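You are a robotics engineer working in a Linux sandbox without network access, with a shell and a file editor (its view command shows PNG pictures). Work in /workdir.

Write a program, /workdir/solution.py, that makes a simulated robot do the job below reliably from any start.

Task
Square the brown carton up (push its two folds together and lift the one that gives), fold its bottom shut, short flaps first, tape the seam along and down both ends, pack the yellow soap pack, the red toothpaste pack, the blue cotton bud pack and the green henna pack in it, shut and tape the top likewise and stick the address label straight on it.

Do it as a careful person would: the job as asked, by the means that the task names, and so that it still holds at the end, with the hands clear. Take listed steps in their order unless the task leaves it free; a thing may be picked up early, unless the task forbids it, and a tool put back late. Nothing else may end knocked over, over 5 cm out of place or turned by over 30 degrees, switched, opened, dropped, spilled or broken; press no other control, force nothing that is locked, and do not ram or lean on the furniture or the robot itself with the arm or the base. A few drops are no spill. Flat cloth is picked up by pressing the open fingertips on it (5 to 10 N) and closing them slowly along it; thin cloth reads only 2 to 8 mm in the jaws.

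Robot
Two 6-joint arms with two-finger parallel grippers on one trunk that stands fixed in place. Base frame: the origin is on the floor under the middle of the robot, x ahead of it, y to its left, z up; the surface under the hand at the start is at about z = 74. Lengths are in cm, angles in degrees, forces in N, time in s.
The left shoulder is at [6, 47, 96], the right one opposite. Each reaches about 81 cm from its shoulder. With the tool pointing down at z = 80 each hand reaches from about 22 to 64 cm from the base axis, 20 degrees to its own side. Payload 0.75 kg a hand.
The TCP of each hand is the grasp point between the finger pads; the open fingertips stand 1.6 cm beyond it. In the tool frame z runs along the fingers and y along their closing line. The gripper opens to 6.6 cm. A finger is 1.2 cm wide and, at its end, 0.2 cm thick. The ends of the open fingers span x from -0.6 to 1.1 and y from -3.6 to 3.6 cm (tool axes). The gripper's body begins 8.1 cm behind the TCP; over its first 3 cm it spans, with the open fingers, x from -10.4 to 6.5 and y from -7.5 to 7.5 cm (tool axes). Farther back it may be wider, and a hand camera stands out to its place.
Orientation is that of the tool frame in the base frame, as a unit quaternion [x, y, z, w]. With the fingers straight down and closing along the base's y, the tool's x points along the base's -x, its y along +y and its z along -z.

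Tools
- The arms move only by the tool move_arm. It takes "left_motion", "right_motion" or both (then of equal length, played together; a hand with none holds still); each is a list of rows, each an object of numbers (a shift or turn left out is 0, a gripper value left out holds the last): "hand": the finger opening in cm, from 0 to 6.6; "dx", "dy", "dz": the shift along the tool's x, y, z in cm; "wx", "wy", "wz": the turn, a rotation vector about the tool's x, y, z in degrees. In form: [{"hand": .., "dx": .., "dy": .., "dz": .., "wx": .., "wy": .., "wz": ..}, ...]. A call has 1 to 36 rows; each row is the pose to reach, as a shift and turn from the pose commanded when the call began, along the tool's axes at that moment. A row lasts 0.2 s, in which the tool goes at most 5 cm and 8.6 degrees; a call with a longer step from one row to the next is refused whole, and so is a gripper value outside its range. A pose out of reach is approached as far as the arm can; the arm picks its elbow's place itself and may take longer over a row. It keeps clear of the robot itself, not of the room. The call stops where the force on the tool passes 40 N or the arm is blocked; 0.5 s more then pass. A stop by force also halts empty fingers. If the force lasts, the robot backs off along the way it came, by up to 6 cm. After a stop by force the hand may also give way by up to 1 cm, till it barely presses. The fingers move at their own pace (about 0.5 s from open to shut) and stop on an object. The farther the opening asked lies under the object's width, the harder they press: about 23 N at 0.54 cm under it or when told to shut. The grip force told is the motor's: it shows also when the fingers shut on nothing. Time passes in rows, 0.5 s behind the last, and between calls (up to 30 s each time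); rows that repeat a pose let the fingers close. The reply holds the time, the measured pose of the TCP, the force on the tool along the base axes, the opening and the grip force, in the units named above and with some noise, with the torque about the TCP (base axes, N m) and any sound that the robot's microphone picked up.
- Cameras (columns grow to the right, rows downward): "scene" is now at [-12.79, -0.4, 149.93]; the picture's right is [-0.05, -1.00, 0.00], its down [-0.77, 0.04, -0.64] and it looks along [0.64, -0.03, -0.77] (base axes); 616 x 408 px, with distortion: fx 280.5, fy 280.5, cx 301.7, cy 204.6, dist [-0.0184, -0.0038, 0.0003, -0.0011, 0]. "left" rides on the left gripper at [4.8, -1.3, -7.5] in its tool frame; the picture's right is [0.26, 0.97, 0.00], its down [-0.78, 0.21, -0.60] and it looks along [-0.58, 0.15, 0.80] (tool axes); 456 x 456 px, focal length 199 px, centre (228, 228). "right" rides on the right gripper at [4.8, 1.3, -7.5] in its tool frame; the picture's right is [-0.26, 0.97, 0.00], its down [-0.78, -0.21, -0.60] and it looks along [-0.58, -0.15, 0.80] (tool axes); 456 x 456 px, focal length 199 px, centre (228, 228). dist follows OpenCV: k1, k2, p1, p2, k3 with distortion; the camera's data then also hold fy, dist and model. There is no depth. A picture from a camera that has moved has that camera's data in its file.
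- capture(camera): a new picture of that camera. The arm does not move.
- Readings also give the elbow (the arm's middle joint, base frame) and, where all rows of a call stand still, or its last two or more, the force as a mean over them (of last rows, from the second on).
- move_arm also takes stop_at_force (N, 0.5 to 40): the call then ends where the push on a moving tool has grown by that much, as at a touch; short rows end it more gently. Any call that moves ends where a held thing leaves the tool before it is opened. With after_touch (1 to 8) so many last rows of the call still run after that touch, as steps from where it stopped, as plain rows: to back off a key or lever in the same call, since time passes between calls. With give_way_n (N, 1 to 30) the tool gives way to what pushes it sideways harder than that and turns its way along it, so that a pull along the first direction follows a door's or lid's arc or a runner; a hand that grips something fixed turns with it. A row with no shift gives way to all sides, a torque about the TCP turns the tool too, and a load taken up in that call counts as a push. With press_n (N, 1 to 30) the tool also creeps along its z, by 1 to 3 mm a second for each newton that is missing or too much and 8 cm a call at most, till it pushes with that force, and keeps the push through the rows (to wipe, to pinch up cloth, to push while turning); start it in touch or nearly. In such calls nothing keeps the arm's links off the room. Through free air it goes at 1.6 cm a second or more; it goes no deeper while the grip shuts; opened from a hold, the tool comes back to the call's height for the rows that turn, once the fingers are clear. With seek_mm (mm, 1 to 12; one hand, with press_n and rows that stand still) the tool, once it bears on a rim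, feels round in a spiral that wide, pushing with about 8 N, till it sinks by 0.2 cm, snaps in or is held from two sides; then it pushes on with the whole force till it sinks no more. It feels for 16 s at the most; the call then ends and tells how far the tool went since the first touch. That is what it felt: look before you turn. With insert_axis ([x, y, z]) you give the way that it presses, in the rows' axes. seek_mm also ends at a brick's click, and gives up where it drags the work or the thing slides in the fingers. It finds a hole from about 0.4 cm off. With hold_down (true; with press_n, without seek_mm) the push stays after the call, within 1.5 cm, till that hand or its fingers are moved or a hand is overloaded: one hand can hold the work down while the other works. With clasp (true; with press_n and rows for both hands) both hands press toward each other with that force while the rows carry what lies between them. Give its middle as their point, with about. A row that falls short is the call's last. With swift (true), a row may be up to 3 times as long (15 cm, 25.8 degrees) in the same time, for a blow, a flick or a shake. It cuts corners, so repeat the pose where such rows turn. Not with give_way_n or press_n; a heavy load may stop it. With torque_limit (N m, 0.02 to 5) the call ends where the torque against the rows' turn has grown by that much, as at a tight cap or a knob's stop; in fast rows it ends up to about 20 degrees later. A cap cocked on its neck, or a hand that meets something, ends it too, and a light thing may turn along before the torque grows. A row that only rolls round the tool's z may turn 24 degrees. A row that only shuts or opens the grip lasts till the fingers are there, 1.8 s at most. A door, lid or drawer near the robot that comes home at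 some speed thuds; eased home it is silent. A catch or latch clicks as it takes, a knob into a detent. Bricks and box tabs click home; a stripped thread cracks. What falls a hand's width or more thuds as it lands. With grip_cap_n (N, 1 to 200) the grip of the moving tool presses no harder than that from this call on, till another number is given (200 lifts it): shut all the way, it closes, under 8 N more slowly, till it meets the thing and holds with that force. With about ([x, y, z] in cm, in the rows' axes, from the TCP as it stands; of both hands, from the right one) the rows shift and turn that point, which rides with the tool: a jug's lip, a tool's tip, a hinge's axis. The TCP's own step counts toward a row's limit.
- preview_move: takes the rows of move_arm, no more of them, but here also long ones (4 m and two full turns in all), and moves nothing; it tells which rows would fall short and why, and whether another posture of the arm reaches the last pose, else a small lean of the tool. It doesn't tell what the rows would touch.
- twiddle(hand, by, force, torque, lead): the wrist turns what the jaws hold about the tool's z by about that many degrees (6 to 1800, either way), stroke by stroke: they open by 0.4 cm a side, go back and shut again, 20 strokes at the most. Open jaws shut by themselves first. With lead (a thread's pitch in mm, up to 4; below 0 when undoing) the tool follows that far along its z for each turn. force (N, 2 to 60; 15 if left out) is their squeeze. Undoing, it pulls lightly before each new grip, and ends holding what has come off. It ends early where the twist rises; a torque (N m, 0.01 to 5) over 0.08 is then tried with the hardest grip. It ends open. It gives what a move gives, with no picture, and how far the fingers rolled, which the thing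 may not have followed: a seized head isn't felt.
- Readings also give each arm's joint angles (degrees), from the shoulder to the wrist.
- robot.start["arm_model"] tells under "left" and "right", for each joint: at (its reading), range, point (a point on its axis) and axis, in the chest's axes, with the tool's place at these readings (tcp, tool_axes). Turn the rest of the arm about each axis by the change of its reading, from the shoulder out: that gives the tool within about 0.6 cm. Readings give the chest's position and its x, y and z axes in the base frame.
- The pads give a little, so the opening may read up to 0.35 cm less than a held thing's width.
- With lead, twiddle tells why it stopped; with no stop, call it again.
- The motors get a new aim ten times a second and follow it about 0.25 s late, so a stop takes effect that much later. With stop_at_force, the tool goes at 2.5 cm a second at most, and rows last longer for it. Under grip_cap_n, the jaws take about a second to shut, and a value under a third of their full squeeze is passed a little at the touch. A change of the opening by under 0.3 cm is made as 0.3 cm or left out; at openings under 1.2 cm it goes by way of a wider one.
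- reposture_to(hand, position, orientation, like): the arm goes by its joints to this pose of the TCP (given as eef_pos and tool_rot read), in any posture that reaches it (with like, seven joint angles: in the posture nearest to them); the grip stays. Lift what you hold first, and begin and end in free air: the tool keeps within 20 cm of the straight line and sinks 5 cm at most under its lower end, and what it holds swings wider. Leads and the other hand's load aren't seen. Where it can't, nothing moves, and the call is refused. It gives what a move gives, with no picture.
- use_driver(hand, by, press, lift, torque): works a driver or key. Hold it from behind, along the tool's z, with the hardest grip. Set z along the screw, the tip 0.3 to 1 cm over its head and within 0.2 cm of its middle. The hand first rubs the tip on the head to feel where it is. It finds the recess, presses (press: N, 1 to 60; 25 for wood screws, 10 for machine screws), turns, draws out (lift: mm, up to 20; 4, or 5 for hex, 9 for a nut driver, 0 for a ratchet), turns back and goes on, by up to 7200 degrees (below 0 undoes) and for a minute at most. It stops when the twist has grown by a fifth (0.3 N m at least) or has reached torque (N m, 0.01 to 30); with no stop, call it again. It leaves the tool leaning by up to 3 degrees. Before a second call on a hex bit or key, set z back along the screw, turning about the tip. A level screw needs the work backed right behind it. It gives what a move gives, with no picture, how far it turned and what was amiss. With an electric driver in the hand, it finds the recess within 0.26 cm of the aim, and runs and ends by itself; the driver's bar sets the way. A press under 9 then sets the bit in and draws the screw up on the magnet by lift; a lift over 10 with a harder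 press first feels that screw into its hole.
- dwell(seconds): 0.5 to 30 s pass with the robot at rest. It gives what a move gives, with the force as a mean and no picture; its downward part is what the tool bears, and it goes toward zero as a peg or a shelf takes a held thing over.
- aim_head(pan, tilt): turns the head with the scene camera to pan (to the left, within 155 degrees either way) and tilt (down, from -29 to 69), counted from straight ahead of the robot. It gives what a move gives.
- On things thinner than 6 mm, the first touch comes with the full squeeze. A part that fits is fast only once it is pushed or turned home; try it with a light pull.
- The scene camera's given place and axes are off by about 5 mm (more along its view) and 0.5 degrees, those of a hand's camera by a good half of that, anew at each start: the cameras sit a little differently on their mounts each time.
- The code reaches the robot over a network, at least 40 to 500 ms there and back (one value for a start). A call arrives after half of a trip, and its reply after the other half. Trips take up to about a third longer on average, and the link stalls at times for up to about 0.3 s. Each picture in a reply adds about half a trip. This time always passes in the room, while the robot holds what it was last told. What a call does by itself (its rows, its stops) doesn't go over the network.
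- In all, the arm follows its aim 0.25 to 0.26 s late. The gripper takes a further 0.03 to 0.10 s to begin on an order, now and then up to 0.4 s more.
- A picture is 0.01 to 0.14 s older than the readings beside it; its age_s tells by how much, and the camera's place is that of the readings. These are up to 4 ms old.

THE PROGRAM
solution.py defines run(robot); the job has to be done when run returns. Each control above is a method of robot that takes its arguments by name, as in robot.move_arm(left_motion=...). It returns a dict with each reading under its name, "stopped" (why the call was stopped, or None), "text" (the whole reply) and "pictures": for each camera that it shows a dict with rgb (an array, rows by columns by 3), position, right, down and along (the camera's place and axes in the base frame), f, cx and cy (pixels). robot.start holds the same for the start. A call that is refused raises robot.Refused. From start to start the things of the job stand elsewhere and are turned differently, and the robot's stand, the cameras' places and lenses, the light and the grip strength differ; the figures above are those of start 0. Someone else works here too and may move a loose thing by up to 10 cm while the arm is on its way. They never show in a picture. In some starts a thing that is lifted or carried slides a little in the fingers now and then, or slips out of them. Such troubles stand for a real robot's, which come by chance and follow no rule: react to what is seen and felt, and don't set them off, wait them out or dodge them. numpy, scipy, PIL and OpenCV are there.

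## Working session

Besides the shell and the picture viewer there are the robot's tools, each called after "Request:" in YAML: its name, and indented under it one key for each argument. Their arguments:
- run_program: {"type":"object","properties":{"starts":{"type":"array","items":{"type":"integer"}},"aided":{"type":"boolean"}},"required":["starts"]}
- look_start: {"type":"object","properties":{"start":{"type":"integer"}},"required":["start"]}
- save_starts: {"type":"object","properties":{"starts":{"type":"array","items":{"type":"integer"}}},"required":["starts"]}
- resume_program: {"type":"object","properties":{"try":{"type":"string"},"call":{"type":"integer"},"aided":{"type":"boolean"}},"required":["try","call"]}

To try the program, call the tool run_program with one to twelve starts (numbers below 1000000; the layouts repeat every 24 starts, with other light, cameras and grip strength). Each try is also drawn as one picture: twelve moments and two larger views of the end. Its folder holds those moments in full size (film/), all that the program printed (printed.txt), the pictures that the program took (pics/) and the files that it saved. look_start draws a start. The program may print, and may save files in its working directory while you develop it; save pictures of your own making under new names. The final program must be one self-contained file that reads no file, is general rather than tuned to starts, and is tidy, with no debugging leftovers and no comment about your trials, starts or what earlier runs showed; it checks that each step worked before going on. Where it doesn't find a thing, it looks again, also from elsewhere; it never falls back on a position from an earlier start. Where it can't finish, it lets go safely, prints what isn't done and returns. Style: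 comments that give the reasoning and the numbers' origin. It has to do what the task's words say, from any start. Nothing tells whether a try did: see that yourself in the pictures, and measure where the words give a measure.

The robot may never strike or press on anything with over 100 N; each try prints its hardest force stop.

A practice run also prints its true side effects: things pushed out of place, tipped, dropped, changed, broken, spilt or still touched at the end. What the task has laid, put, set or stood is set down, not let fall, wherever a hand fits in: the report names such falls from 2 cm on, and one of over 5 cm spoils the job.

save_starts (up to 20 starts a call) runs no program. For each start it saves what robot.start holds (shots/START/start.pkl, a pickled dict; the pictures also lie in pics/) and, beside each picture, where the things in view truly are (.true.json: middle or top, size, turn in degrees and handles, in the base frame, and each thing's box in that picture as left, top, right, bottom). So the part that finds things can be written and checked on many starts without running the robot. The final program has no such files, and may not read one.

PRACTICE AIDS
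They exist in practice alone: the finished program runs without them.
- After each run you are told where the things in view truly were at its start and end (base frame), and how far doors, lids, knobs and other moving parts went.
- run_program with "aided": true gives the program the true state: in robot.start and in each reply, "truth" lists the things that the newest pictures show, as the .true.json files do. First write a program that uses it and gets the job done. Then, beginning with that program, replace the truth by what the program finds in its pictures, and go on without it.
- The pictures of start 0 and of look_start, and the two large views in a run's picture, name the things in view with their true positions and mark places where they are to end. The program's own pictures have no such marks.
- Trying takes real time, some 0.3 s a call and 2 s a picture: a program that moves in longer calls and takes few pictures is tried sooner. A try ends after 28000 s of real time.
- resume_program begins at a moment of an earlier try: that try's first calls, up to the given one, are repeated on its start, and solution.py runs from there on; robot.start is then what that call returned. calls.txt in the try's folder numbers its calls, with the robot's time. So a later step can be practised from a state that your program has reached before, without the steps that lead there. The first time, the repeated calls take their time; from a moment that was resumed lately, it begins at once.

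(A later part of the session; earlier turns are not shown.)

```bash
cd /workdir && sed -n 440,880p src/job.py; cat src/run.py
```

```text
            self.go(step=1, **hands(0, 8))
            self.go(step=1.5, swing=4, **way)
            self.go(step=1, **hands(1, 0, 3))
            self.go(**together([hands(1, 0, 3 + overhang, 1), hands(1, 0, 3.5 + overhang, 12)]))
            self.park()
            self.look(goal)
        self.attempts("moving the carton", lambda: self.box.near(self.box.but(**place), 2.5, 6), step)

    def on_long_flap(self, side, angle, push=1.0, gap=0.0):
        """Closed fingers near the edge of the long flap on the hand's own side, with that share of the
        push that the crease needs."""
        box = self.box
        rest = box.flaps[OWN_FLAP[side]]
        angle = max(angle, rest)
        point, normal = box.on_flap(OWN_FLAP[side], angle, 5.8)
        if box.stance == UPRIGHT and side == "right":
            # In line with where the left hand holds the carton, or it would swing round that point.
            point = point - 4 * box.u
        R = aim(box.yaw - 90 * SIDE[side] + (25 if side == "left" else 5), np.interp(angle, (-50, 0, 90), (20, 30, 42)))
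        # A fingertip is 1.7 cm wide, so its corner touches first.
        return self.touch(side, point + (gap + 0.85 * abs(R[:, 0] @ normal)) * normal, R,
                          -push * crease_torque(angle, rest) / 5.8 * normal, 0)

    def fold_long_flaps(self, *sides):
        """Comes at the flaps from the side, under them if they are spread, and keeps them pressed flat.
        The carton slides more easily than a flap folds, so one alone needs the other hand pressing it down."""
        near = {side: self.on_long_flap(side, -90, 0, 1.2) for side in sides}
        back = lambda out, up: {side: (p + out * SIDE[side] * self.box.n + up * UP, R, 0) for side, (p, R, _) in near.items()}
        first = min(self.box.flaps[OWN_FLAP[side]] for side in sides)
        way = together([{side: self.on_long_flap(side, angle, push) for side in sides}
                        for angle, push in ((first, 1), (-35, 1), (-18, 1), (0, 1), (15, 1), (30, 1), (50, 0.9), (70, 0.7), (90, 0.9))
                        if angle >= first])
        self.travel(then=way, **back(5, 10))
        if len(sides) == 2:
            self.confirm()
        self.go(**together([back(4, 0), near]))
        self.go(step=1, **way)

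    def fold_top_short_flaps(self):
        """The packs leave room to overbend the far flap only. The left hand keeps the near one down
        on the packs, which also keeps the carton still, until a long flap lies over it."""
        box = self.box
        R = aim(box.yaw, 45)

        def on_near_flap(angle, radius, force, gap=0.0):
            point, normal = box.on_flap(NEAR, angle, radius)
            return self.touch("left", point + 2.7 * box.n + (gap + 0.85 * abs(R[:, 0] @ normal)) * normal, R, -force * normal, 0)
        far_hand = lambda *how: self.straddle(box, "right", *how, lean=12)
        self.travel(left=on_near_flap(0, 9, 0, 5), right=far_hand(6, 9, 6.6))
        self.confirm()
        self.go(left=on_near_flap(0, 5.5, 0, 2), right=far_hand(*self.SWEEP[0], 6.6))
        # The right hand only braces the carton until the left one bears on the packs.
        self.go(step=1, left=[on_near_flap(*how) for how in ((30, 5.5, 4), (60, 5.5, 4), (90, 5.2, 5), (106, 5, 22))],
                right=[far_hand(2.6, 4.6, 6.6), far_hand(2.6, 4.6, 6.6), far_hand(3.2, 4.8, 6.6)])
        self.go(step=1, right=[far_hand(out, height, 6.6) for out, height in self.SWEEP[1:]])
        self.jaws("right", 0.6)
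        self.arms.wait(5)
        self.go(step=1.5, right=[far_hand(0, -2.2, grip) for grip in (2, 4, 6)] + [far_hand(0, 4, 6), far_hand(0, 10, 6)])

    def shut(self):
        """Folds the long flaps over the short ones. They spring half open again, less so after 15 s flat."""
        def step(attempt):
            self.shift_to(self.tape_place)
            short_open = self.box.stance == UPRIGHT and min(self.box.flaps[:2]) < 78
            if short_open:
                self.spread_long_flaps()
            box = self.box
            if short_open:
                self.fold_top_short_flaps()
                self.fold_long_flaps("right")
                self.go(step=1, right=self.on_long_flap("right", 90, 2.1))
                self.go(step=1.5, left=self.off("left", 2.5 * UP - 1.5 * box.u, 5 * UP - 6 * box.u, 14 * UP - 6 * box.u + 3 * box.n))
                self.fold_long_flaps("left")
            else:
                self.fold_long_flaps(*SIDE)
            self.arms.wait(12)
            self.box = box.but(flaps=(90, 90, 0, 0))
            self.go(step=1.5, **together([{side: self.on_long_flap(side, *how) for side in SIDE} for how in ((75, 0.3), (50, 0, 1.5))]))
            self.go(**{side: self.shifted(side, 5 * UP + 7 * s * box.n) for side, s in SIDE.items()})
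            self.park()
            self.look(box.but(flaps=(95, 95, 54, 54)), LEFT, RIGHT)
        self.attempts("folding the long flaps", lambda: min(self.box.flaps[2:]) > 42, step)

    def hold_flaps(self, press):
        """The left hand presses the flaps shut at the near end, one finger on each."""
        box = self.box
        hand = lambda lift, force, grip: self.touch("left", box.top - 6.5 * box.u + (0.6 + lift) * UP, aim(box.yaw, 45), -force * UP, grip)
        self.travel(left=hand(9, 0, 6))
        self.confirm()
        self.go(step=1, left=[hand(4, 0, 6), hand(2, 7, 5.5), hand(0, press, 5)])

    # ------------------------------------------------------------ taping

    def take_gun(self):
        """Takes the handle like a pencil, close to the roll. The gun then tips in the jaws until the
        handle's end rests against the hand, which makes the hold firm."""
        def hand(place, height):
            centre, yaw = place
            grip = centre + turn(UP, yaw) @ GUN_GRIP
            # Where the hand can't take the gun's heading, the closing jaws turn the gun to theirs.
            yaw = upturned_heading(yaw, lambda h: [(grip, aim(h, 48, 180))])
            return grip + height * UP, aim(yaw, 48, 180), 6

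        for attempt in range(3):
            place = self.approach("right", "tape gun", self.eyes.gun, hand)
            self.gun_home = self.gun_home or place
            self.go(step=1, right=hand(place, 0))
            self.jaws("right", 0, 4)
            if 1.7 < self.arms.opening("right") < 2.5:
                self.arms.loaded = True
                self.gun_in_hand = aim(0, 38, 180).T
                self.roller = self.gun_in_hand @ (ROLLER - GUN_GRIP)
                self.go(step=1.5, right=self.shifted("right", 4 * UP))
                self.travel(right=self.shifted("right", 11 * UP))
                return self.sight_gun()
            self.jaws("right", 6)
            self.go(right=hand(place, 12))
            self.park("right")
        raise Trouble("the tape gun can't be gripped")

    def sight_gun(self):
        seen = self.eyes.held_gun(self.roller, self.gun_in_hand)
        if not seen:
            raise Trouble("the tape gun is not in the hand")
        self.roller, self.gun_in_hand = seen

    def twist(self, force):
        """The gun twists about the hand's axis, so that the roller gives way by 0.37 cm for each newton."""
        way = unit(np.cross(UP, self.roller))
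        return -0.37 * (force @ way) * way

    def with_gun(self, point, axes, force=NO_FORCE):
        R = axes @ self.gun_in_hand.T
        return self.touch("right", point, R, force, at=self.roller + self.twist(R.T @ force))

    def put_gun_back(self):
        def lying(yaw, height):
            p, R, _ = self.with_gun(centre + turn(UP, yaw) @ ROLLER + height * UP, turn(UP, yaw))
            # Nearer than 35 cm, the hand's cameras would meet the robot's own body.
            return vec(max(p[0], 35.2), p[1], p[2]), R

        def over_home(height):
            return lying(upturned_heading(yaw, lambda h: [lying(h, 0), lying(h, 11)]), height)

        box, (centre, yaw) = self.box, self.gun_home
        if self.where("right", self.roller)[1] > centre[1] + 8:
            # By way of the carton's top: the gun swings low on the direct way, and the elbow swings wide on a nearer one.
            self.travel(right=self.with_gun(box.top + 15 * UP - 3 * box.n + 3 * box.u, gun_axes(box.yaw + 180, 70)))
        self.travel(right=over_home(13))
        self.sight_gun()
        self.go(step=1.5, right=[over_home(11), over_home(3)])
        self.arms.go(step=0.7, right=over_home(-0.3))
        self.arms.loaded = False
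        self.gun_home = None
        self.jaws("right", 5)
        self.go(right=self.shifted("right", 11 * UP))
        self.park("right")

    def roller_at(self, along, height, pitch, force=NO_FORCE):
        """along: from the middle of the carton's top toward the robot."""
        box = self.box
        return self.with_gun(box.top - along * box.u + height * UP + self.aside * box.n, gun_axes(box.yaw + 180, pitch), force)

    def follow_gun(self, force):
        """The gun may pivot in the jaws, which takes the roller off the seam."""
        roller, _ = self.eyes.held_gun(self.roller, self.gun_in_hand) or (self.roller, None)
        across = self.gun_in_hand[:, 2]
        self.roller = self.roller + ((roller - self.roller - self.twist(self.arms.cmd["right"][1].T @ force)) @ across) * across

    def tape_far_wall(self):
        """The gun leans over the roller, so that the plate behind it clears the rim. The tape takes only
        in line with the seam, and is then heard unrolling."""
        u, roller = self.box.u, self.roller_at
        self.go(step=1.5, right=[roller(-15.5, 2, 94), roller(-15.5, 0, 100)])
        self.sight_gun()
        self.arms.trim("right")
        push = 5
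        for self.aside in (0, 1.4, -1.4, 0):
            self.go(step=1.5, right=roller(-14.8, -5.8, 111))
            self.arms.heard = ""
            # The roller must not sink while it is pressed on, for the tape parts where its way turns round.
            self.go(step=0.7, hold=6, right=roller(-END, -4, 111, -push * u))
            self.go(step=0.5, right=roller(-END, 0.5, 109, -push * u))
            # Where the wall really is: the arm and the gun share the give like two springs in a row.
            lead = END - (self.arms.cmd["right"][0] + self.arms.cmd["right"][1] @ self.roller - self.box.top) @ u
            gone = END - (self.where("right", self.roller) - self.box.top) @ u
            slid = np.clip(gone - 0.31 * push * (lead - gone) / (lead - 0.31 * push), -2, 2)
            self.box = self.box.but(x=self.box.x - slid * u[0], y=self.box.y - slid * u[1])
            if "rip" in self.arms.heard:
                return
            self.go(step=1, right=roller(-14.8, -0.5, 109))
        raise Trouble("the tape does not stick to the far wall")

    def tape_near_wall(self):
        """Pressed on within 1 cm of the rim, the roller would catch there, so it starts lower."""
        u, roller, first = self.box.u, self.roller_at, self.aside
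        self.go(step=0.5, right=[roller(11.5, 1.5, 31, -3 * UP - u), roller(13.6, 2.2, 28)])
        self.sight_gun()
        for self.aside in (first, first + 1.4, first - 1.4):
            self.go(step=0.7, right=[roller(13.6, 0.3, 26), roller(13.4, -1.5, 25)])
            self.arms.heard = ""
            self.go(step=0.5, right=[roller(END, -2.2, 25, 6 * u), roller(END, -5.8, 25, 6 * u)])
            if "rip" in self.arms.heard:
                return
            self.go(step=0.7, right=roller(13.8, -4, 25))
        raise Trouble("the tape does not stick to the near wall")

    def lay_strip(self, press):
        """One strip: up the far wall, along the seam and down the near wall. The left hand holds the flaps
        shut at the near end and, once the tape has passed the middle, from the side. Its fingers slip on
        card, so the carton stays put only by its friction on the table: 0.35 of the hand's press."""
        u, n, roller = self.box.u, self.box.n, self.roller_at
        side_hold = lambda aside, lift, force: self.touch("left", self.box.top + 3 * u + aside * n + (0.5 + lift) * UP,
                                                          aim(self.box.yaw - 46, 40), -force * UP, 0)
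        self.aside, down = 0.0, -5 * UP - u
        way = [roller(-13, -5, 111), roller(0, 1, 80), roller(11, 1, 35), roller(13, -4, 25)]
        self.travel(then=dict(right=way), right=roller(-15.5, 6, 86))
        self.tape_far_wall()
        self.go(step=0.7, right=[roller(-END, 1.5, 106, -2 * u), roller(-12.4, 3, 102), roller(-10.3, 2.7, 96)])
        self.go(step=0.7, right=[roller(-9.5, 1.4, 92, -5 * UP), roller(1.5, 1.4, 80, down)])
        self.go(step=2, left=self.off("left", 2.5 * UP, 3 * UP - 3 * u + 12 * n))
        self.travel(left=side_hold(9, 3, 0))
        self.go(step=1, left=[side_hold(5.2, 1.5, 0), side_hold(5.2, 0, press - 6)])
        self.follow_gun(down)
        self.go(step=0.8, right=[roller(6, 1.4, 60, down), roller(10, 1.5, 36, down)])
        self.go(step=1, left=[side_hold(5.2, 1, 0), side_hold(1.5, 1, 0), side_hold(1.5, 0, press)])
        self.follow_gun(down)
        self.tape_near_wall()
        # The tape parts at the blade once the gun has drawn some 8 cm of it free.
        self.arms.go(step=1, right=[roller(14, -4, 40), roller(17, -3, 58)])

    def tape(self):
        def step(attempt):
            self.shut()
            self.shift_to(self.tape_place)
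            # Bottom up, the carton stands on two flaps, which sway from about 20 N on.
            press = 17 if self.box.stance == INVERTED else 22
            self.hold_flaps(press)
            self.take_gun()
            self.lay_strip(press)
            self.arms.go(step=2, right=self.roller_at(17, 8, 60))
            self.go(step=2, left=self.off("left", 3 * UP, 7 * UP + 8 * self.box.n))
            self.park("left")
            self.put_gun_back()
            self.look(self.box.but(flaps=(90, 90, 90, 90)))
        self.attempts("taping", lambda: self.eyes.taped(self.box), step)

    # ------------------------------------------------------------ filling

    def turn_over(self):
        """Clasps the long walls and turns the carton end over end: the right hand rolls, the left is the pivot."""
        def step(attempt):
            start, goal = self.box, Carton(UPRIGHT, **self.pack_place)

            def hands(k, force, gap=0.0, lift=0.0):
                box = start.between(goal, k)
                rolled = turn(box.n, 180 * (k - 1))
                clear = max((RIM_LONG + FLAP) * cos(180 * k), -(RIM_LONG + CARD) * cos(180 * k)) + 11.35 * sin(180 * k)
                c = vec(box.x, box.y, TABLE + clear + lift) + rolled @ UP
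                return dict(left=self.touch("left", c + (8.25 + gap) * box.n, aim(box.yaw - 64, 32), -force * box.n, 0),
                            right=self.touch("right", c - (8.25 + gap) * box.n, turn(box.n, 10) @ rolled @ aim(box.yaw + 90, 28 * (2 * k - 1)),
                                             force * box.n, 6.6))
            way = together([hands(k, 10, lift=3.5) for k in np.linspace(0, 1, 16)] + [hands(1, 10, lift=2)])
            self.travel(then=way, **hands(0, 0, 3.5, 8))
            self.confirm()
            self.go(**hands(0, 0, 2.5))
            self.go(step=1, **hands(0, 10))
            self.turned = goal
            # The clasp creeps under the carton's weight, so the turn is done in 4 s.
            self.go(step=4, swing=14, options=dict(swift=True), **way)
            self.go(step=0.7, **hands(1, 10))
            self.go(step=1, **hands(1, 0, 3))
            self.go(**hands(1, 0, 5, 14))
            self.park()
            self.look(goal)
        self.attempts("turning the carton over", lambda: self.box.stance == UPRIGHT, step)

    def spread_long_flaps(self):
        """Bends both long flaps outward, since the hand is as wide as the carton."""
        def step(attempt):
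            box = self.box

            def hands(angle, radius, gap, push=0.0):
                poses = {}
                for side, which in OWN_FLAP.items():
                    point, normal = box.on_flap(which, angle or np.clip(box.flaps[which], 0, 25), radius)
                    force = push * crease_torque(-angle, 0) / radius
                    R = aim(box.yaw - 90 * SIDE[side], 68, 90)
                    if side == "left":
                        R = turn(box.n, -15) @ R
                    poses[side] = self.touch(side, point - (CARD + gap) * normal, R, force * normal, 0)
                return poses
            way = together([hands(*how) for how in ((0, 5, 2.8), (0, 5, 1.5, 1), (-30, 5, 0.5, 0.7), (-55, 5, 0, 0.7), (-95, 5, 0, 0.7))])
            self.travel(then=way, **hands(0, 11, 3))
            self.confirm()
            self.go(step=1, **way)
            self.go(step=1.5, **together([hands(-70, 6, 1), hands(-50, 8, 2), hands(-15, 13, 1)]))
            self.park()
            self.look(box.but(flaps=(0, 0, -48, -48)), LEFT, RIGHT)
        self.attempts("spreading the flaps", lambda: max(self.box.flaps[2:]) < -30, step)

    def take_pack(self, name):
        def hand(place, height):
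            centre, yaw, size = place
            grip = centre + (size[2] / 2 - 0.5) * UP
            return grip + height * UP, within_reach("left", [grip + 16 * UP], aim(yaw, 82), heading(yaw + 90), most=20), 6.6

        for attempt in range(3):
            place = self.approach("left", name, partial(self.eyes.pack, name), hand)
            self.go(step=1, left=hand(place, 0))
            self.jaws("left", 0, 4)
            if abs(self.arms.opening("left") - place[2][1]) < 0.5:
                self.arms.loaded, self.pack_home = True, self.arms.cmd["left"]
                self.go(left=self.shifted("left", 16.5 * UP))
                return place
            self.jaws("left", 6.6)
            self.go(left=hand(place, 12))
            self.park("left")
        raise Trouble(f"the {name} can't be gripped")

    def put_pack_back(self):
        p, R = self.pack_home
        self.go(left=[self.shifted("left", (96 - self.arms.cmd["left"][0][2]) * UP), (p + 17 * UP, R), (p + 3 * UP, R)])
        self.arms.go(step=1, left=(p, R))
        self.arms.loaded, self.pack_home = False, None
        self.jaws("left", 6.6)
        self.go(left=(p + 12 * UP, R))

    def pack(self, name, aside, floor):
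        """Two packs side by side and two on top of them, all lengthwise and toward the near end, so that
        the far flap can swing down past them."""
        def step(attempt):
            self.shift_to(self.pack_place)
            self.spread_long_flaps()
            _, yaw, (_, width, height) = self.take_pack(name)
            box = self.look()
            # The hand leans toward the carton's middle, so that the outer finger's knuckle clears the wall.
            R = turn(box.u, math.copysign(10, aside)) @ turn(UP, box.yaw - yaw) @ self.arms.cmd["left"][1]
            place = box.centre - 2.3 * box.u + aside * box.n + (floor + height - 0.5 - RIM_SHORT) * UP
            above = lambda z: (place - (z - place[2]) * vec(*(R[:2, 2] * 0.3), -1), R)
            # In between the short flaps, which reach as high as the hand can carry the pack.
            self.go(left=[(level(box.centre - box.u + 14 * box.n) + 95.5 * UP, R), above(94)])
            self.confirm()
            self.go(step=1.5, left=above(88))
            self.settle("left")
            self.go(step=1, left=(place, R))
            self.arms.loaded, self.pack_home = False, None
            self.jaws("left", width + 0.8)
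            self.go(step=2, left=above(95))
            if self.eyes.packed(name, box, place[2]):
                packed.append(name)
            self.go(left=self.shifted("left", vec(0, 22, 3)))
            self.park("left")
        packed = []
        self.attempts(f"packing the {name}", lambda: name in packed, step)

    def fill(self):
        for name, aside, floor in zip(PACKS, (2.7, -3.0, 2.9, -3.0), (0.1, 0.1, 3.3, 3.3)):
            self.pack(name, aside, floor)
        self.look()

    # ------------------------------------------------------------ the label

    def take_label(self):
        """Pinches the end that overhangs the feeder, and peels the label off upward."""
        def hand(before, height, grip):
            point = centre - before * heading(yaw) + height * UP
            # Close to the shoulder, the wrist clears the robot's body only if the hand is steeper.
            return self.touch("right", point, aim(yaw, np.clip(20 + 2.4 * (39.5 - point[0]), 20, 44), 90), grip=grip)

        centre, yaw = self.find("right", "label", self.eyes.label)
        self.arms.repost("right", arm_postures("right", *hand(8, 9, 6.6)[:2])[0][1])
        self.go(hold=2, right=hand(8, 8, 6.6))
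        # The hand's camera tells the place better, the scene camera the direction.
        close = self.eyes.label((centre, yaw))
        if not close or math.dist(close[0], centre) > 2.2:
            raise Trouble("the label is not where it was seen")
        centre = close[0]
        self.go(right=hand(8, 0, 3))
        self.settle("right")
        self.go(step=1, right=hand(4, 0, 3))
        self.jaws("right", 0, 4)
        self.go(step=0.7, right=[hand(4 + back, up, 0) for back, up in ((1, 2), (2.5, 5), (3, 9))])

    def label(self):
        """Lays the label along the seam on the right flap. It hangs from the fingers at 30 degrees, so its
        far end touches first, and the left hand holds that end while the right one lets go."""
        def step(attempt):
            nonlocal held
            on_the_way = vec(42, -35, 98), aim(0, 20, 90)
            if held:
                self.arms.repost("right", arm_postures("right", *on_the_way)[0][1])
            else:
                self.shift_to(self.label_place)
                self.take_label()
            box, held = self.box, True
            place = box.top - 3.1 * box.n - 3.6 * box.u
            hand = lambda up: self.touch("right", place + up * (UP + 0.13 * box.u), aim(box.yaw, 14, 90))
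            self.go(step=2, right=[on_the_way, hand(9)])
            self.confirm()
            held = self.eyes.held_label(self.where("right"), box)
            if not held:
                raise Trouble("the label is not in the hand")
            self.go(step=0.7, right=hand(0.7))
            dab = lambda along, aside, lift, force=0: self.touch("left", box.top + along * box.u + aside * box.n + lift * UP,
                                                                 aim(box.yaw - 60, 45), -force * UP, 0)
            self.travel(left=dab(4.5, -2.3, 6))
            self.go(step=1, left=dab(4.5, -2.3, 0, 6))
            self.jaws("right", 1)
            held = False
            # The label's glue holds the lower finger until it has drawn back by 4 cm.
            self.go(step=0.7, right=[self.shifted("right", -4.5 * box.u), self.shifted("right", -7 * box.u + 5 * UP)])
            self.go(right=[self.shifted("right", 10 * UP), self.shifted("right", 10 * UP + vec(12, -28, 0))])
            self.go(step=1, left=dab(4.5, -2.3, 3))
            for along in (2, -1, -4):
                self.go(step=1.5, left=[dab(along, -3.2, 2.5), dab(along, -3.2, 0, 5), dab(along, -3.2, 2.5)])
            self.go(left=self.shifted("left", 8 * UP))
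            self.park("left")
            self.look()
        held = False
        self.attempts("sticking the label on", lambda: self.eyes.label_on(self.box), step)
        if abs(self.eyes.label_on(self.box)[1] - self.box.yaw) > 7:
            raise Trouble("the label is not straight")

    def steps(self):
        return [("finding the carton", self.survey),
                ("squaring the carton up", self.square_up),
                ("standing it bottom up", self.stand_up),
                ("folding the bottom's short flaps", self.fold_bottom_short_flaps),
                ("shutting and taping the bottom", self.tape),
                ("turning it over", self.turn_over),
                ("packing", self.fill),
                ("shutting and taping the top", self.tape),
                ("sticking the label on", self.label)]


def run(robot):
    job = Job(robot)
    steps = job.steps()
    for k, (_, step) in enumerate(steps):
        try:
            step()
        except Trouble as trouble:
            print(f"Giving up: {trouble}. Not done: {', '.join(what for what, _ in steps[k:])}.")
            with suppress(Trouble):
                job.withdraw()
            return
    print("The carton is packed, taped and labelled.")
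```

```bash
cd /workdir && cat src/model.py; cat src/dev.py
```

```text
# ---------------------------------------------------------------- the carton

TABLE = 74.0
CARD = 0.35                          # the card's thickness; the creases lie on its inner face
LENGTH, WIDTH = 22.0, 15.0           # inside
RIM_LONG, RIM_SHORT = 4.8, 4.42      # from the walls' middle to the creases of the long and short flaps
FLAP = 7.5
LYING, INVERTED, UPRIGHT = "lying", "bottom up", "upright"


class Carton:
    """Where the carton is and how it is folded. u runs along its long walls, n to the left of that.
    corner: the angle between its walls. flaps: the upper near, far, left and right flap, in degrees
    inward from straight up. Lying, x and y are the middle of the wall on the table."""

    def __init__(self, stance, x, y, yaw, corner=90.0, flaps=(0, 0, 0, 0)):
        self.stance, self.x, self.y, self.yaw, self.corner, self.flaps = stance, x, y, yaw, corner, tuple(flaps)
        self.u, self.n = heading(yaw), heading(yaw + 90)
        if stance == LYING:
            self.rise = self.u * cos(corner) + UP * sin(corner)
            self.centre = vec(x, y, TABLE + CARD) + WIDTH / 2 * self.rise
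        else:
            self.centre = vec(x, y, TABLE + RIM_LONG + (FLAP if stance == INVERTED else 0.25))
        self.top = self.centre + (RIM_LONG + CARD) * UP

    def but(self, **changes):
        fields = dict(stance=self.stance, x=self.x, y=self.y, yaw=self.yaw, corner=self.corner, flaps=self.flaps)
        return Carton(**{**fields, **changes})

    def between(self, other, k):
        return self.but(**{f: getattr(self, f) + k * (getattr(other, f) - getattr(self, f)) for f in ("x", "y", "yaw")})

    def near(self, other, cm, degrees):
        return math.hypot(self.x - other.x, self.y - other.y) < cm and abs(self.yaw - other.yaw) < degrees

    def on_flap(self, which, angle, radius):
        """A point on the outer face of an upper flap at that angle, and the face's normal."""
        inward = (self.u, -self.u, -self.n, self.n)[which]
        half, rim = (LENGTH / 2, RIM_SHORT) if which in (NEAR, FAR) else (WIDTH / 2, RIM_LONG)
        normal = UP * sin(angle) - inward * cos(angle)
        along = UP * cos(angle) + inward * sin(angle)
        return self.centre - half * inward + rim * UP + radius * along + CARD * normal, normal

    def panels(self):
        """The middle plane of each wall and its upper and lower flap, as rows of (corner, edge, edge)."""
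        if self.stance == LYING:
            across, up = self.rise, -self.n
            outward = (self.rise @ self.u * UP - self.rise[2] * self.u, UP)
        else:
            across, up = heading(self.yaw + self.corner), UP
            outward = (heading(self.yaw + self.corner + 90), self.n)
        lower = 90 if self.stance == UPRIGHT else 0
        walls = ((-LENGTH / 2 * self.u, across, WIDTH, outward[0], RIM_SHORT),
                 (LENGTH / 2 * self.u, across, WIDTH, -outward[0], RIM_SHORT),
                 (WIDTH / 2 * across, self.u, LENGTH, outward[1], RIM_LONG),
                 (-WIDTH / 2 * across, self.u, LENGTH, -outward[1], RIM_LONG))
        rows = []
        for (middle, run, span, out, rim), upper in zip(walls, self.flaps):
            middle = self.centre + middle
            # The walls reach 0.1 cm past the creases, and the slots take 0.37 cm off each side of a flap.
            rows.append((middle - (span / 2 + 0.1) * run - rim * up + CARD / 2 * out, (span + 0.2) * run, 2 * rim * up))
            for way, angle in ((up, upper), (-up, lower)):
                corner = middle - (span / 2 - 0.37) * run + rim * way + CARD / 2 * (out * cos(angle) + way * sin(angle))
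                rows.append((corner, (span - 0.74) * run, FLAP * (way * cos(angle) - out * sin(angle))))
        return np.array(rows)

    def corners(self):
        panels = self.panels()
        return panels[:, None, 0] + np.array([(0, 0), (1, 0), (1, 1), (0, 1)]) @ panels[:, 1:]


NEAR, FAR, LEFT, RIGHT = range(4)


# ---------------------------------------------------------------- the other things

BOARD = TABLE + 0.8                  # the packs and the tape gun lie on boards
# Length, width, height and colour.
PACKS = {"soap": (8.5, 5.2, 3.2, "yellow"), "toothpaste": (13.5, 3.8, 3.2, "red"),
         "cotton buds": (8.0, 5.0, 3.6, "blue"), "henna": (10.0, 5.0, 3.4, "green")}
LABEL, FEEDER = (11.4, 7.6), 82.3    # the label's size, and its height on the feeder


def block(centre, *size):
    return np.add(centre, np.array([(a, b, c) for a in (-0.5, 0.5) for b in (-0.5, 0.5) for c in (-0.5, 0.5)]) * size)


def drum(x, y, radius, *heights):
    return np.array([(x + radius * cos(a), y + radius * sin(a), z) for z in heights for a in range(0, 360, 10)])


# The tape gun's frame, as it lies: x from the handle to the nose, y toward the roll, z up.
GUN_HALF = 2.9
ROLL, HUB = drum(3.52, 0.98, 5.27, -2.4, 2.4), drum(3.52, 0.98, 3.7, 2.4)
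HANDLE = np.vstack([block((-8.6, -1.56, 0), *size) for size in ((13.4, 1.5, 1.9), (12.7, 2.2, 1.9), (12.7, 1.5, 2.6))])
ROLLER = vec(13.85, -4.75, 0)

# ======== development only
import pickle, sys, zlib
np.set_printoptions(precision=1, suppress=True, linewidth=200)
FULL={"soap":"yellow soap pack","toothpaste":"red toothpaste pack","cotton buds":"blue cotton bud pack","henna":"green henna pack"}
def fmt(b): return f"{b.stance[:3]} {b.x:.1f},{b.y:.1f} y{b.yaw:.0f} c{b.corner:.0f} f{'/'.join(f'{a:.0f}' for a in b.flaps)}"
def true_carton(truth,expected):
    T={t['name'][13:]:t for t in truth if t['name'].startswith('brown carton')}
    th=next(((180-T[n]['now'] if n[0]=='b' else T[n]['now']) for n in ('left wall','right wall','back wall') if n in T),None)
    seen=th is not None
    if not seen: th=expected.corner if expected.stance==LYING else 90
    w=vec(cos(th),0,sin(th)); U=vec(1,0,0); V=vec(0,1,0); P=[];Q=[]
    for n,t in T.items():
        k=n.split()
        if k[-1:]!=['flap']: continue
        m={'left':-11*U,'right':11*U,'front':-7.5*w,'back':7.5*w}[k[0]]; e=(4.8 if k[0] in('front','back') else 4.42)*(1 if k[1]=='top' else -1)
        out={'left':vec(-sin(th),0,cos(th)),'right':vec(sin(th),0,-cos(th)),'front':vec(0,0,-1),'back':vec(0,0,1)}[k[0]]
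        ax=np.cross(V*np.sign(e),-out); p=m+e*V+0.175*out
        P+=[p+5*ax,p-5*ax]; Q+=[vec(*t['pivot'])+5*vec(*t['axis']),vec(*t['pivot'])-5*vec(*t['axis'])]
    if '' in T and 'inside' in T:
        c=vec(*T['']['centre']); d=vec(*T['inside']['top'])-c; h=heading(T['']['yaw'])
        if len(P)>=4:
            M=Rot.align_vectors(np.array(Q)-np.mean(Q,0),np.array(P)-np.mean(P,0))[0].as_matrix(); h=h*np.sign(h@M[:,0])
        elif np.cross(h,d)[2]*0+(np.cross(UP,h)@d if d[2]<6 else -np.cross(UP,h)@d)*(1 if d[2]>0 else -1)<0: h=-h
        m=-7.5*w-vec(0,0,.175); P+=[m,m+vec(0,-4.2,7.65)]; Q+=[c,c+d]
        if len(P)<6: P+=[m+8*U,m-8*U]; Q+=[c+8*h,c-8*h]
    if len(P)<4:
        if 'back wall' in T and 'left wall' in T and th<5:
            a,b_=vec(*T['left wall']['centre']),vec(*T['back wall']['centre']); u=unit(level(b_-a)); m=a+3.5*u
            b=Carton(LYING,m[0],m[1],azimuth(u),th); b.tilt=0; b.unseen=''; return b
        return None
    P=np.array(P);Q=np.array(Q); R=Rot.align_vectors(Q-Q.mean(0),P-P.mean(0))[0].as_matrix(); c=Q.mean(0)-R@P.mean(0)
    u,v,n=R.T
    if abs(v[2])<0.5:
        m=c-7.5*R@w; b=Carton(LYING,m[0],m[1],azimuth(u),th); b.tilt=math.degrees(math.acos(min(1,n[2]))); b.unseen='' if seen else 'c'; return b
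    s=1 if wrap(azimuth(u)-expected.yaw)**2<90**2 else -1
    end='top' if v[2]>0 else 'bottom'; L=np.cross(UP,s*u)@n>0
    order=(('left','right') if s>0 else ('right','left'))+(('back','front') if L else ('front','back'))
    fl=[T[f'{o} {end} flap']['now'] if f'{o} {end} flap' in T else e for o,e in zip(order,expected.flaps)]
    a=R@w; k=(azimuth(a)-azimuth(s*u))%180
    b=Carton(UPRIGHT if v[2]>0 else INVERTED,c[0],c[1],expected.yaw+wrap(azimuth(s*u)-expected.yaw),k,fl); b.tilt=math.degrees(math.acos(min(1,abs(v[2])))); b.z=c[2]
    b.unseen=('' if seen else 'c')+''.join(str(i) for i,o in enumerate(order) if f'{o} {end} flap' not in T)
    return b
def true_gun(g,R):
    c=vec(*g['centre']); h=vec(*g['handles'][0])
    G=Rot.align_vectors([unit(c-h),-R[:,1]],[unit([9.4,1.7,0]),[0,1,0]],weights=[100,1])[0].as_matrix()
    return c+G@ROLLER,G
def ang(r): return ' '.join(f"{''.join(w[0] for w in t['name'].split()[2:])}{t['now']:.0f}" for t in sorted(r.get('truth',[]),key=lambda t:t['name']) if 'now' in t and (abs(t['now'])>1) and t['name'].split()[2:] not in (['back','wall'],['right','wall']))
def rel(job,side):
    b=true_carton(job.arms.last['truth'],job.box); d=job.where(side)-b.centre
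    return vec(d@b.u,d@b.n,d[2]-4.8),job.arms.pose(side)[0]-job.arms.cmd[side][0]
class Spy(Eyes):
    def T(s): return {t['name']:t for t in s.arms.robot.truth}
    def off(s,n,r,k=0):
        t=s.T().get(n)
        if r is None: print(f'   {n}: NONE')
        elif t and (np.linalg.norm(r[0]-t['centre'])>1.6 or abs(wrap(r[1]-t['yaw']-k,180))>s.tol or VERB): print(f"   {n[:9]} off {r[0]-t['centre']} {wrap(r[1]-t['yaw']-k,180):.0f}")
        return r
    tol=4
    def calibrate(s,shots,box):
        f=Eyes0.calibrate(s,shots,box); print(f'cal {f:.2f}',end=' '); return f
    def carton(s,expected,*a):
        b=Eyes0.carton(s,expected,*a); t=true_carton(s.T().values(),b) if s.T() else None; o=''
        if t: 
            d=np.r_[b.x-t.x,b.y-t.y]; bad=t.stance!=b.stance or np.abs(d).max()>1.2 or abs(b.yaw-t.yaw)>2.5 or abs(b.corner-t.corner)>4 or (b.stance!=LYING and np.abs(np.minimum(b.flaps,92)-np.minimum(t.flaps,92)).max()>12) or t.tilt>2.5
            o=f' TRUE {fmt(t)} t{t.tilt:.0f}' if bad else f' {d}'
        if not QUIET or 'TRUE' in o: print('  ',fmt(b)+o)
        return b
    def still_there(s,box):
        r=Eyes0.still_there(s,box); t=true_carton(s.T().values(),box) if s.T() else None
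        if t and r!=t.near(box,1.5,4): print('   still_there',r,'TRUE',fmt(t))
        return r
    def pack(s,name,near=None): s.tol=4 if near else 16; return s.off(FULL[name],Eyes0.pack(s,name,near))
    def gun(s,near=None): s.tol=3; return s.off('red tape gun',Eyes0.gun(s,near))
    def label(s,near=None): s.tol=3; return s.off('address label',Eyes0.label(s,near),90)
    def taped(s,box):
        r=Eyes0.taped(s,box)
        if min(box.flaps[2:])>80:
            v=s.latest; w=np.array([box.top-(LENGTH/2+CARD)*box.u-d*UP for d in np.arange(0.5,7,.5)])
            print('tail',''.join('#' if a>.5 else '.' for a in sample(v.evidence(tape=1,yellow=1),v.pixels(w[:,None]+np.arange(-1,1.1,.5)[:,None]*box.n)).mean(1)),int(r),end=' ')
        return r
    def label_on(s,box):
        r=Eyes0.label_on(s,box)
        if r and not hasattr(s,'told'): s.told=1; print('label',np.round([(r[0]-box.top)@box.u,(r[0]-box.top)@box.n,r[1]-box.yaw],1))
        return r
    def held_gun(s,*a):
        r=Eyes0.held_gun(s,*a)
        if r is None: print('   gun not in hand')
        elif VERB: print('   roller',r[0])
        return r
Eyes0=Eyes; Eyes=Spy
class Log:
    def __init__(s,robot): s.r=robot; s.start=robot.start; s.Refused=robot.Refused; s.log=[]; s.job=None; s.memo=None; s.truth=[]
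    def __getattr__(s,n):
        f=getattr(s.r,n)
        def g(**k):
            before=dict(s.job.arms.cmd) if s.job else None
            r=f(**k); s.truth=r.get('truth',[])
            e={a:b for a,b in r.items() if a not in('pictures','text')}
            fr=sys._getframe(1); st=[]
            while fr: st.append((fr.f_code.co_name,fr.f_lineno)); fr=fr.f_back
            e.update(bias=dict(s.job.arms.bias) if s.job else None,offset=dict(s.job.arms.offset) if s.job else None,error=getattr(s.job.eyes,'error',None) if s.job else None,white=dict(getattr(s.job.eyes,'white',{})) if s.job else None,call=n,args=k,cmd0=before,memo=s.memo,stack=st[:9]); s.memo=None
            if n=='capture':
                e['pic']=dict(r['pictures'][k['camera']]); e['cmd0']=before
                if not FAKE: e['pic']['rgb']=cv2.imencode('.png',e['pic']['rgb'])[1].tobytes()
                fr=sys._getframe(1)
                while fr:
                    if 'expected' in fr.f_locals and fr.f_locals['expected'] is not None: b=fr.f_locals['expected']; e['expected']=(b.stance,b.x,b.y,b.yaw,b.corner,b.flaps); break
                    fr=fr.f_back
            if r.get('heard') and VERB: print(f"{BASE+len(s.log)+1}:"+''.join(w.strip()[0] for w in str(r['heard']).split(',')),end=' ')
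            s.log.append(e)
            return r
        return g
QUIET=True; FAKE=False; VERB=False; BASE=0; FIRST=0; LAST=99; STATE=None
def enc(v):
    if isinstance(v,Carton): return ('C',v.stance,float(v.x),float(v.y),float(v.yaw),float(v.corner),tuple(map(float,v.flaps)))
    if isinstance(v,np.ndarray): return ('B',v.shape,zlib.compress(np.packbits(v).tobytes())) if v.dtype==bool else ('A',v.tolist())
    if isinstance(v,dict): return ('D',{k:enc(x) for k,x in v.items()})
    if isinstance(v,(tuple,list)): return ('T',[enc(x) for x in v])
    return ('V',v.item() if isinstance(v,np.generic) else v)
def dec(v):
    if v[0]=='B': return np.unpackbits(np.frombuffer(zlib.decompress(v[2]),np.uint8))[:v[1][0]*v[1][1]].reshape(v[1])>0
    return Carton(*v[1:]) if v[0]=='C' else np.array(v[1]) if v[0]=='A' else {k:dec(x) for k,x in v[1].items()} if v[0]=='D' else tuple(dec(x) for x in v[1]) if v[0]=='T' else v[1]
def run(robot):
    L=Log(robot)
    if STATE: Eyes.__init__=lambda s,arms: setattr(s,'arms',arms)
    job=Job(L); L.job=job
    if STATE:
        S=dec(STATE); job.arms.cmd=S.pop('cmd'); job.arms.sent=dict(job.arms.cmd); job.arms.__dict__.update(S.pop('arms',{})); job.eyes.__dict__.update(S.pop('eyes')); job.__dict__.update(S); open('base.txt','w').write(str(BASE))
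    try:
        for i,(name,f) in enumerate(job.steps()):
            if i<FIRST: continue
            if i>FIRST or i==0:
                if i:
                    S={k:v for k,v in job.__dict__.items() if k not in('robot','arms','eyes')}; S['cmd']=job.arms.cmd; S['arms']={k:getattr(job.arms,k) for k in('sent','bias','drag','offset')}
                    S['eyes']={k:v for k,v in job.eyes.__dict__.items() if k not in ('arms','latest')}
                    L.memo=(i,enc(S)); job.arms.last=L.dwell(seconds=0.5)
            if i>LAST: break
            if STATE and i==FIRST: job.look()
            print(f"#{i}@{BASE+len(L.log)}",end=' ')
            f()
        print('DONE')
    except Trouble as t: print('FAILED',str(t)[:200])
    except Exception as t:
        import traceback; print(''.join(traceback.format_tb(t.__traceback__)[-2:]),repr(t)[:300])
    finally:
        if not FAKE: pickle.dump(L.log,open('log.pkl','wb'))
```

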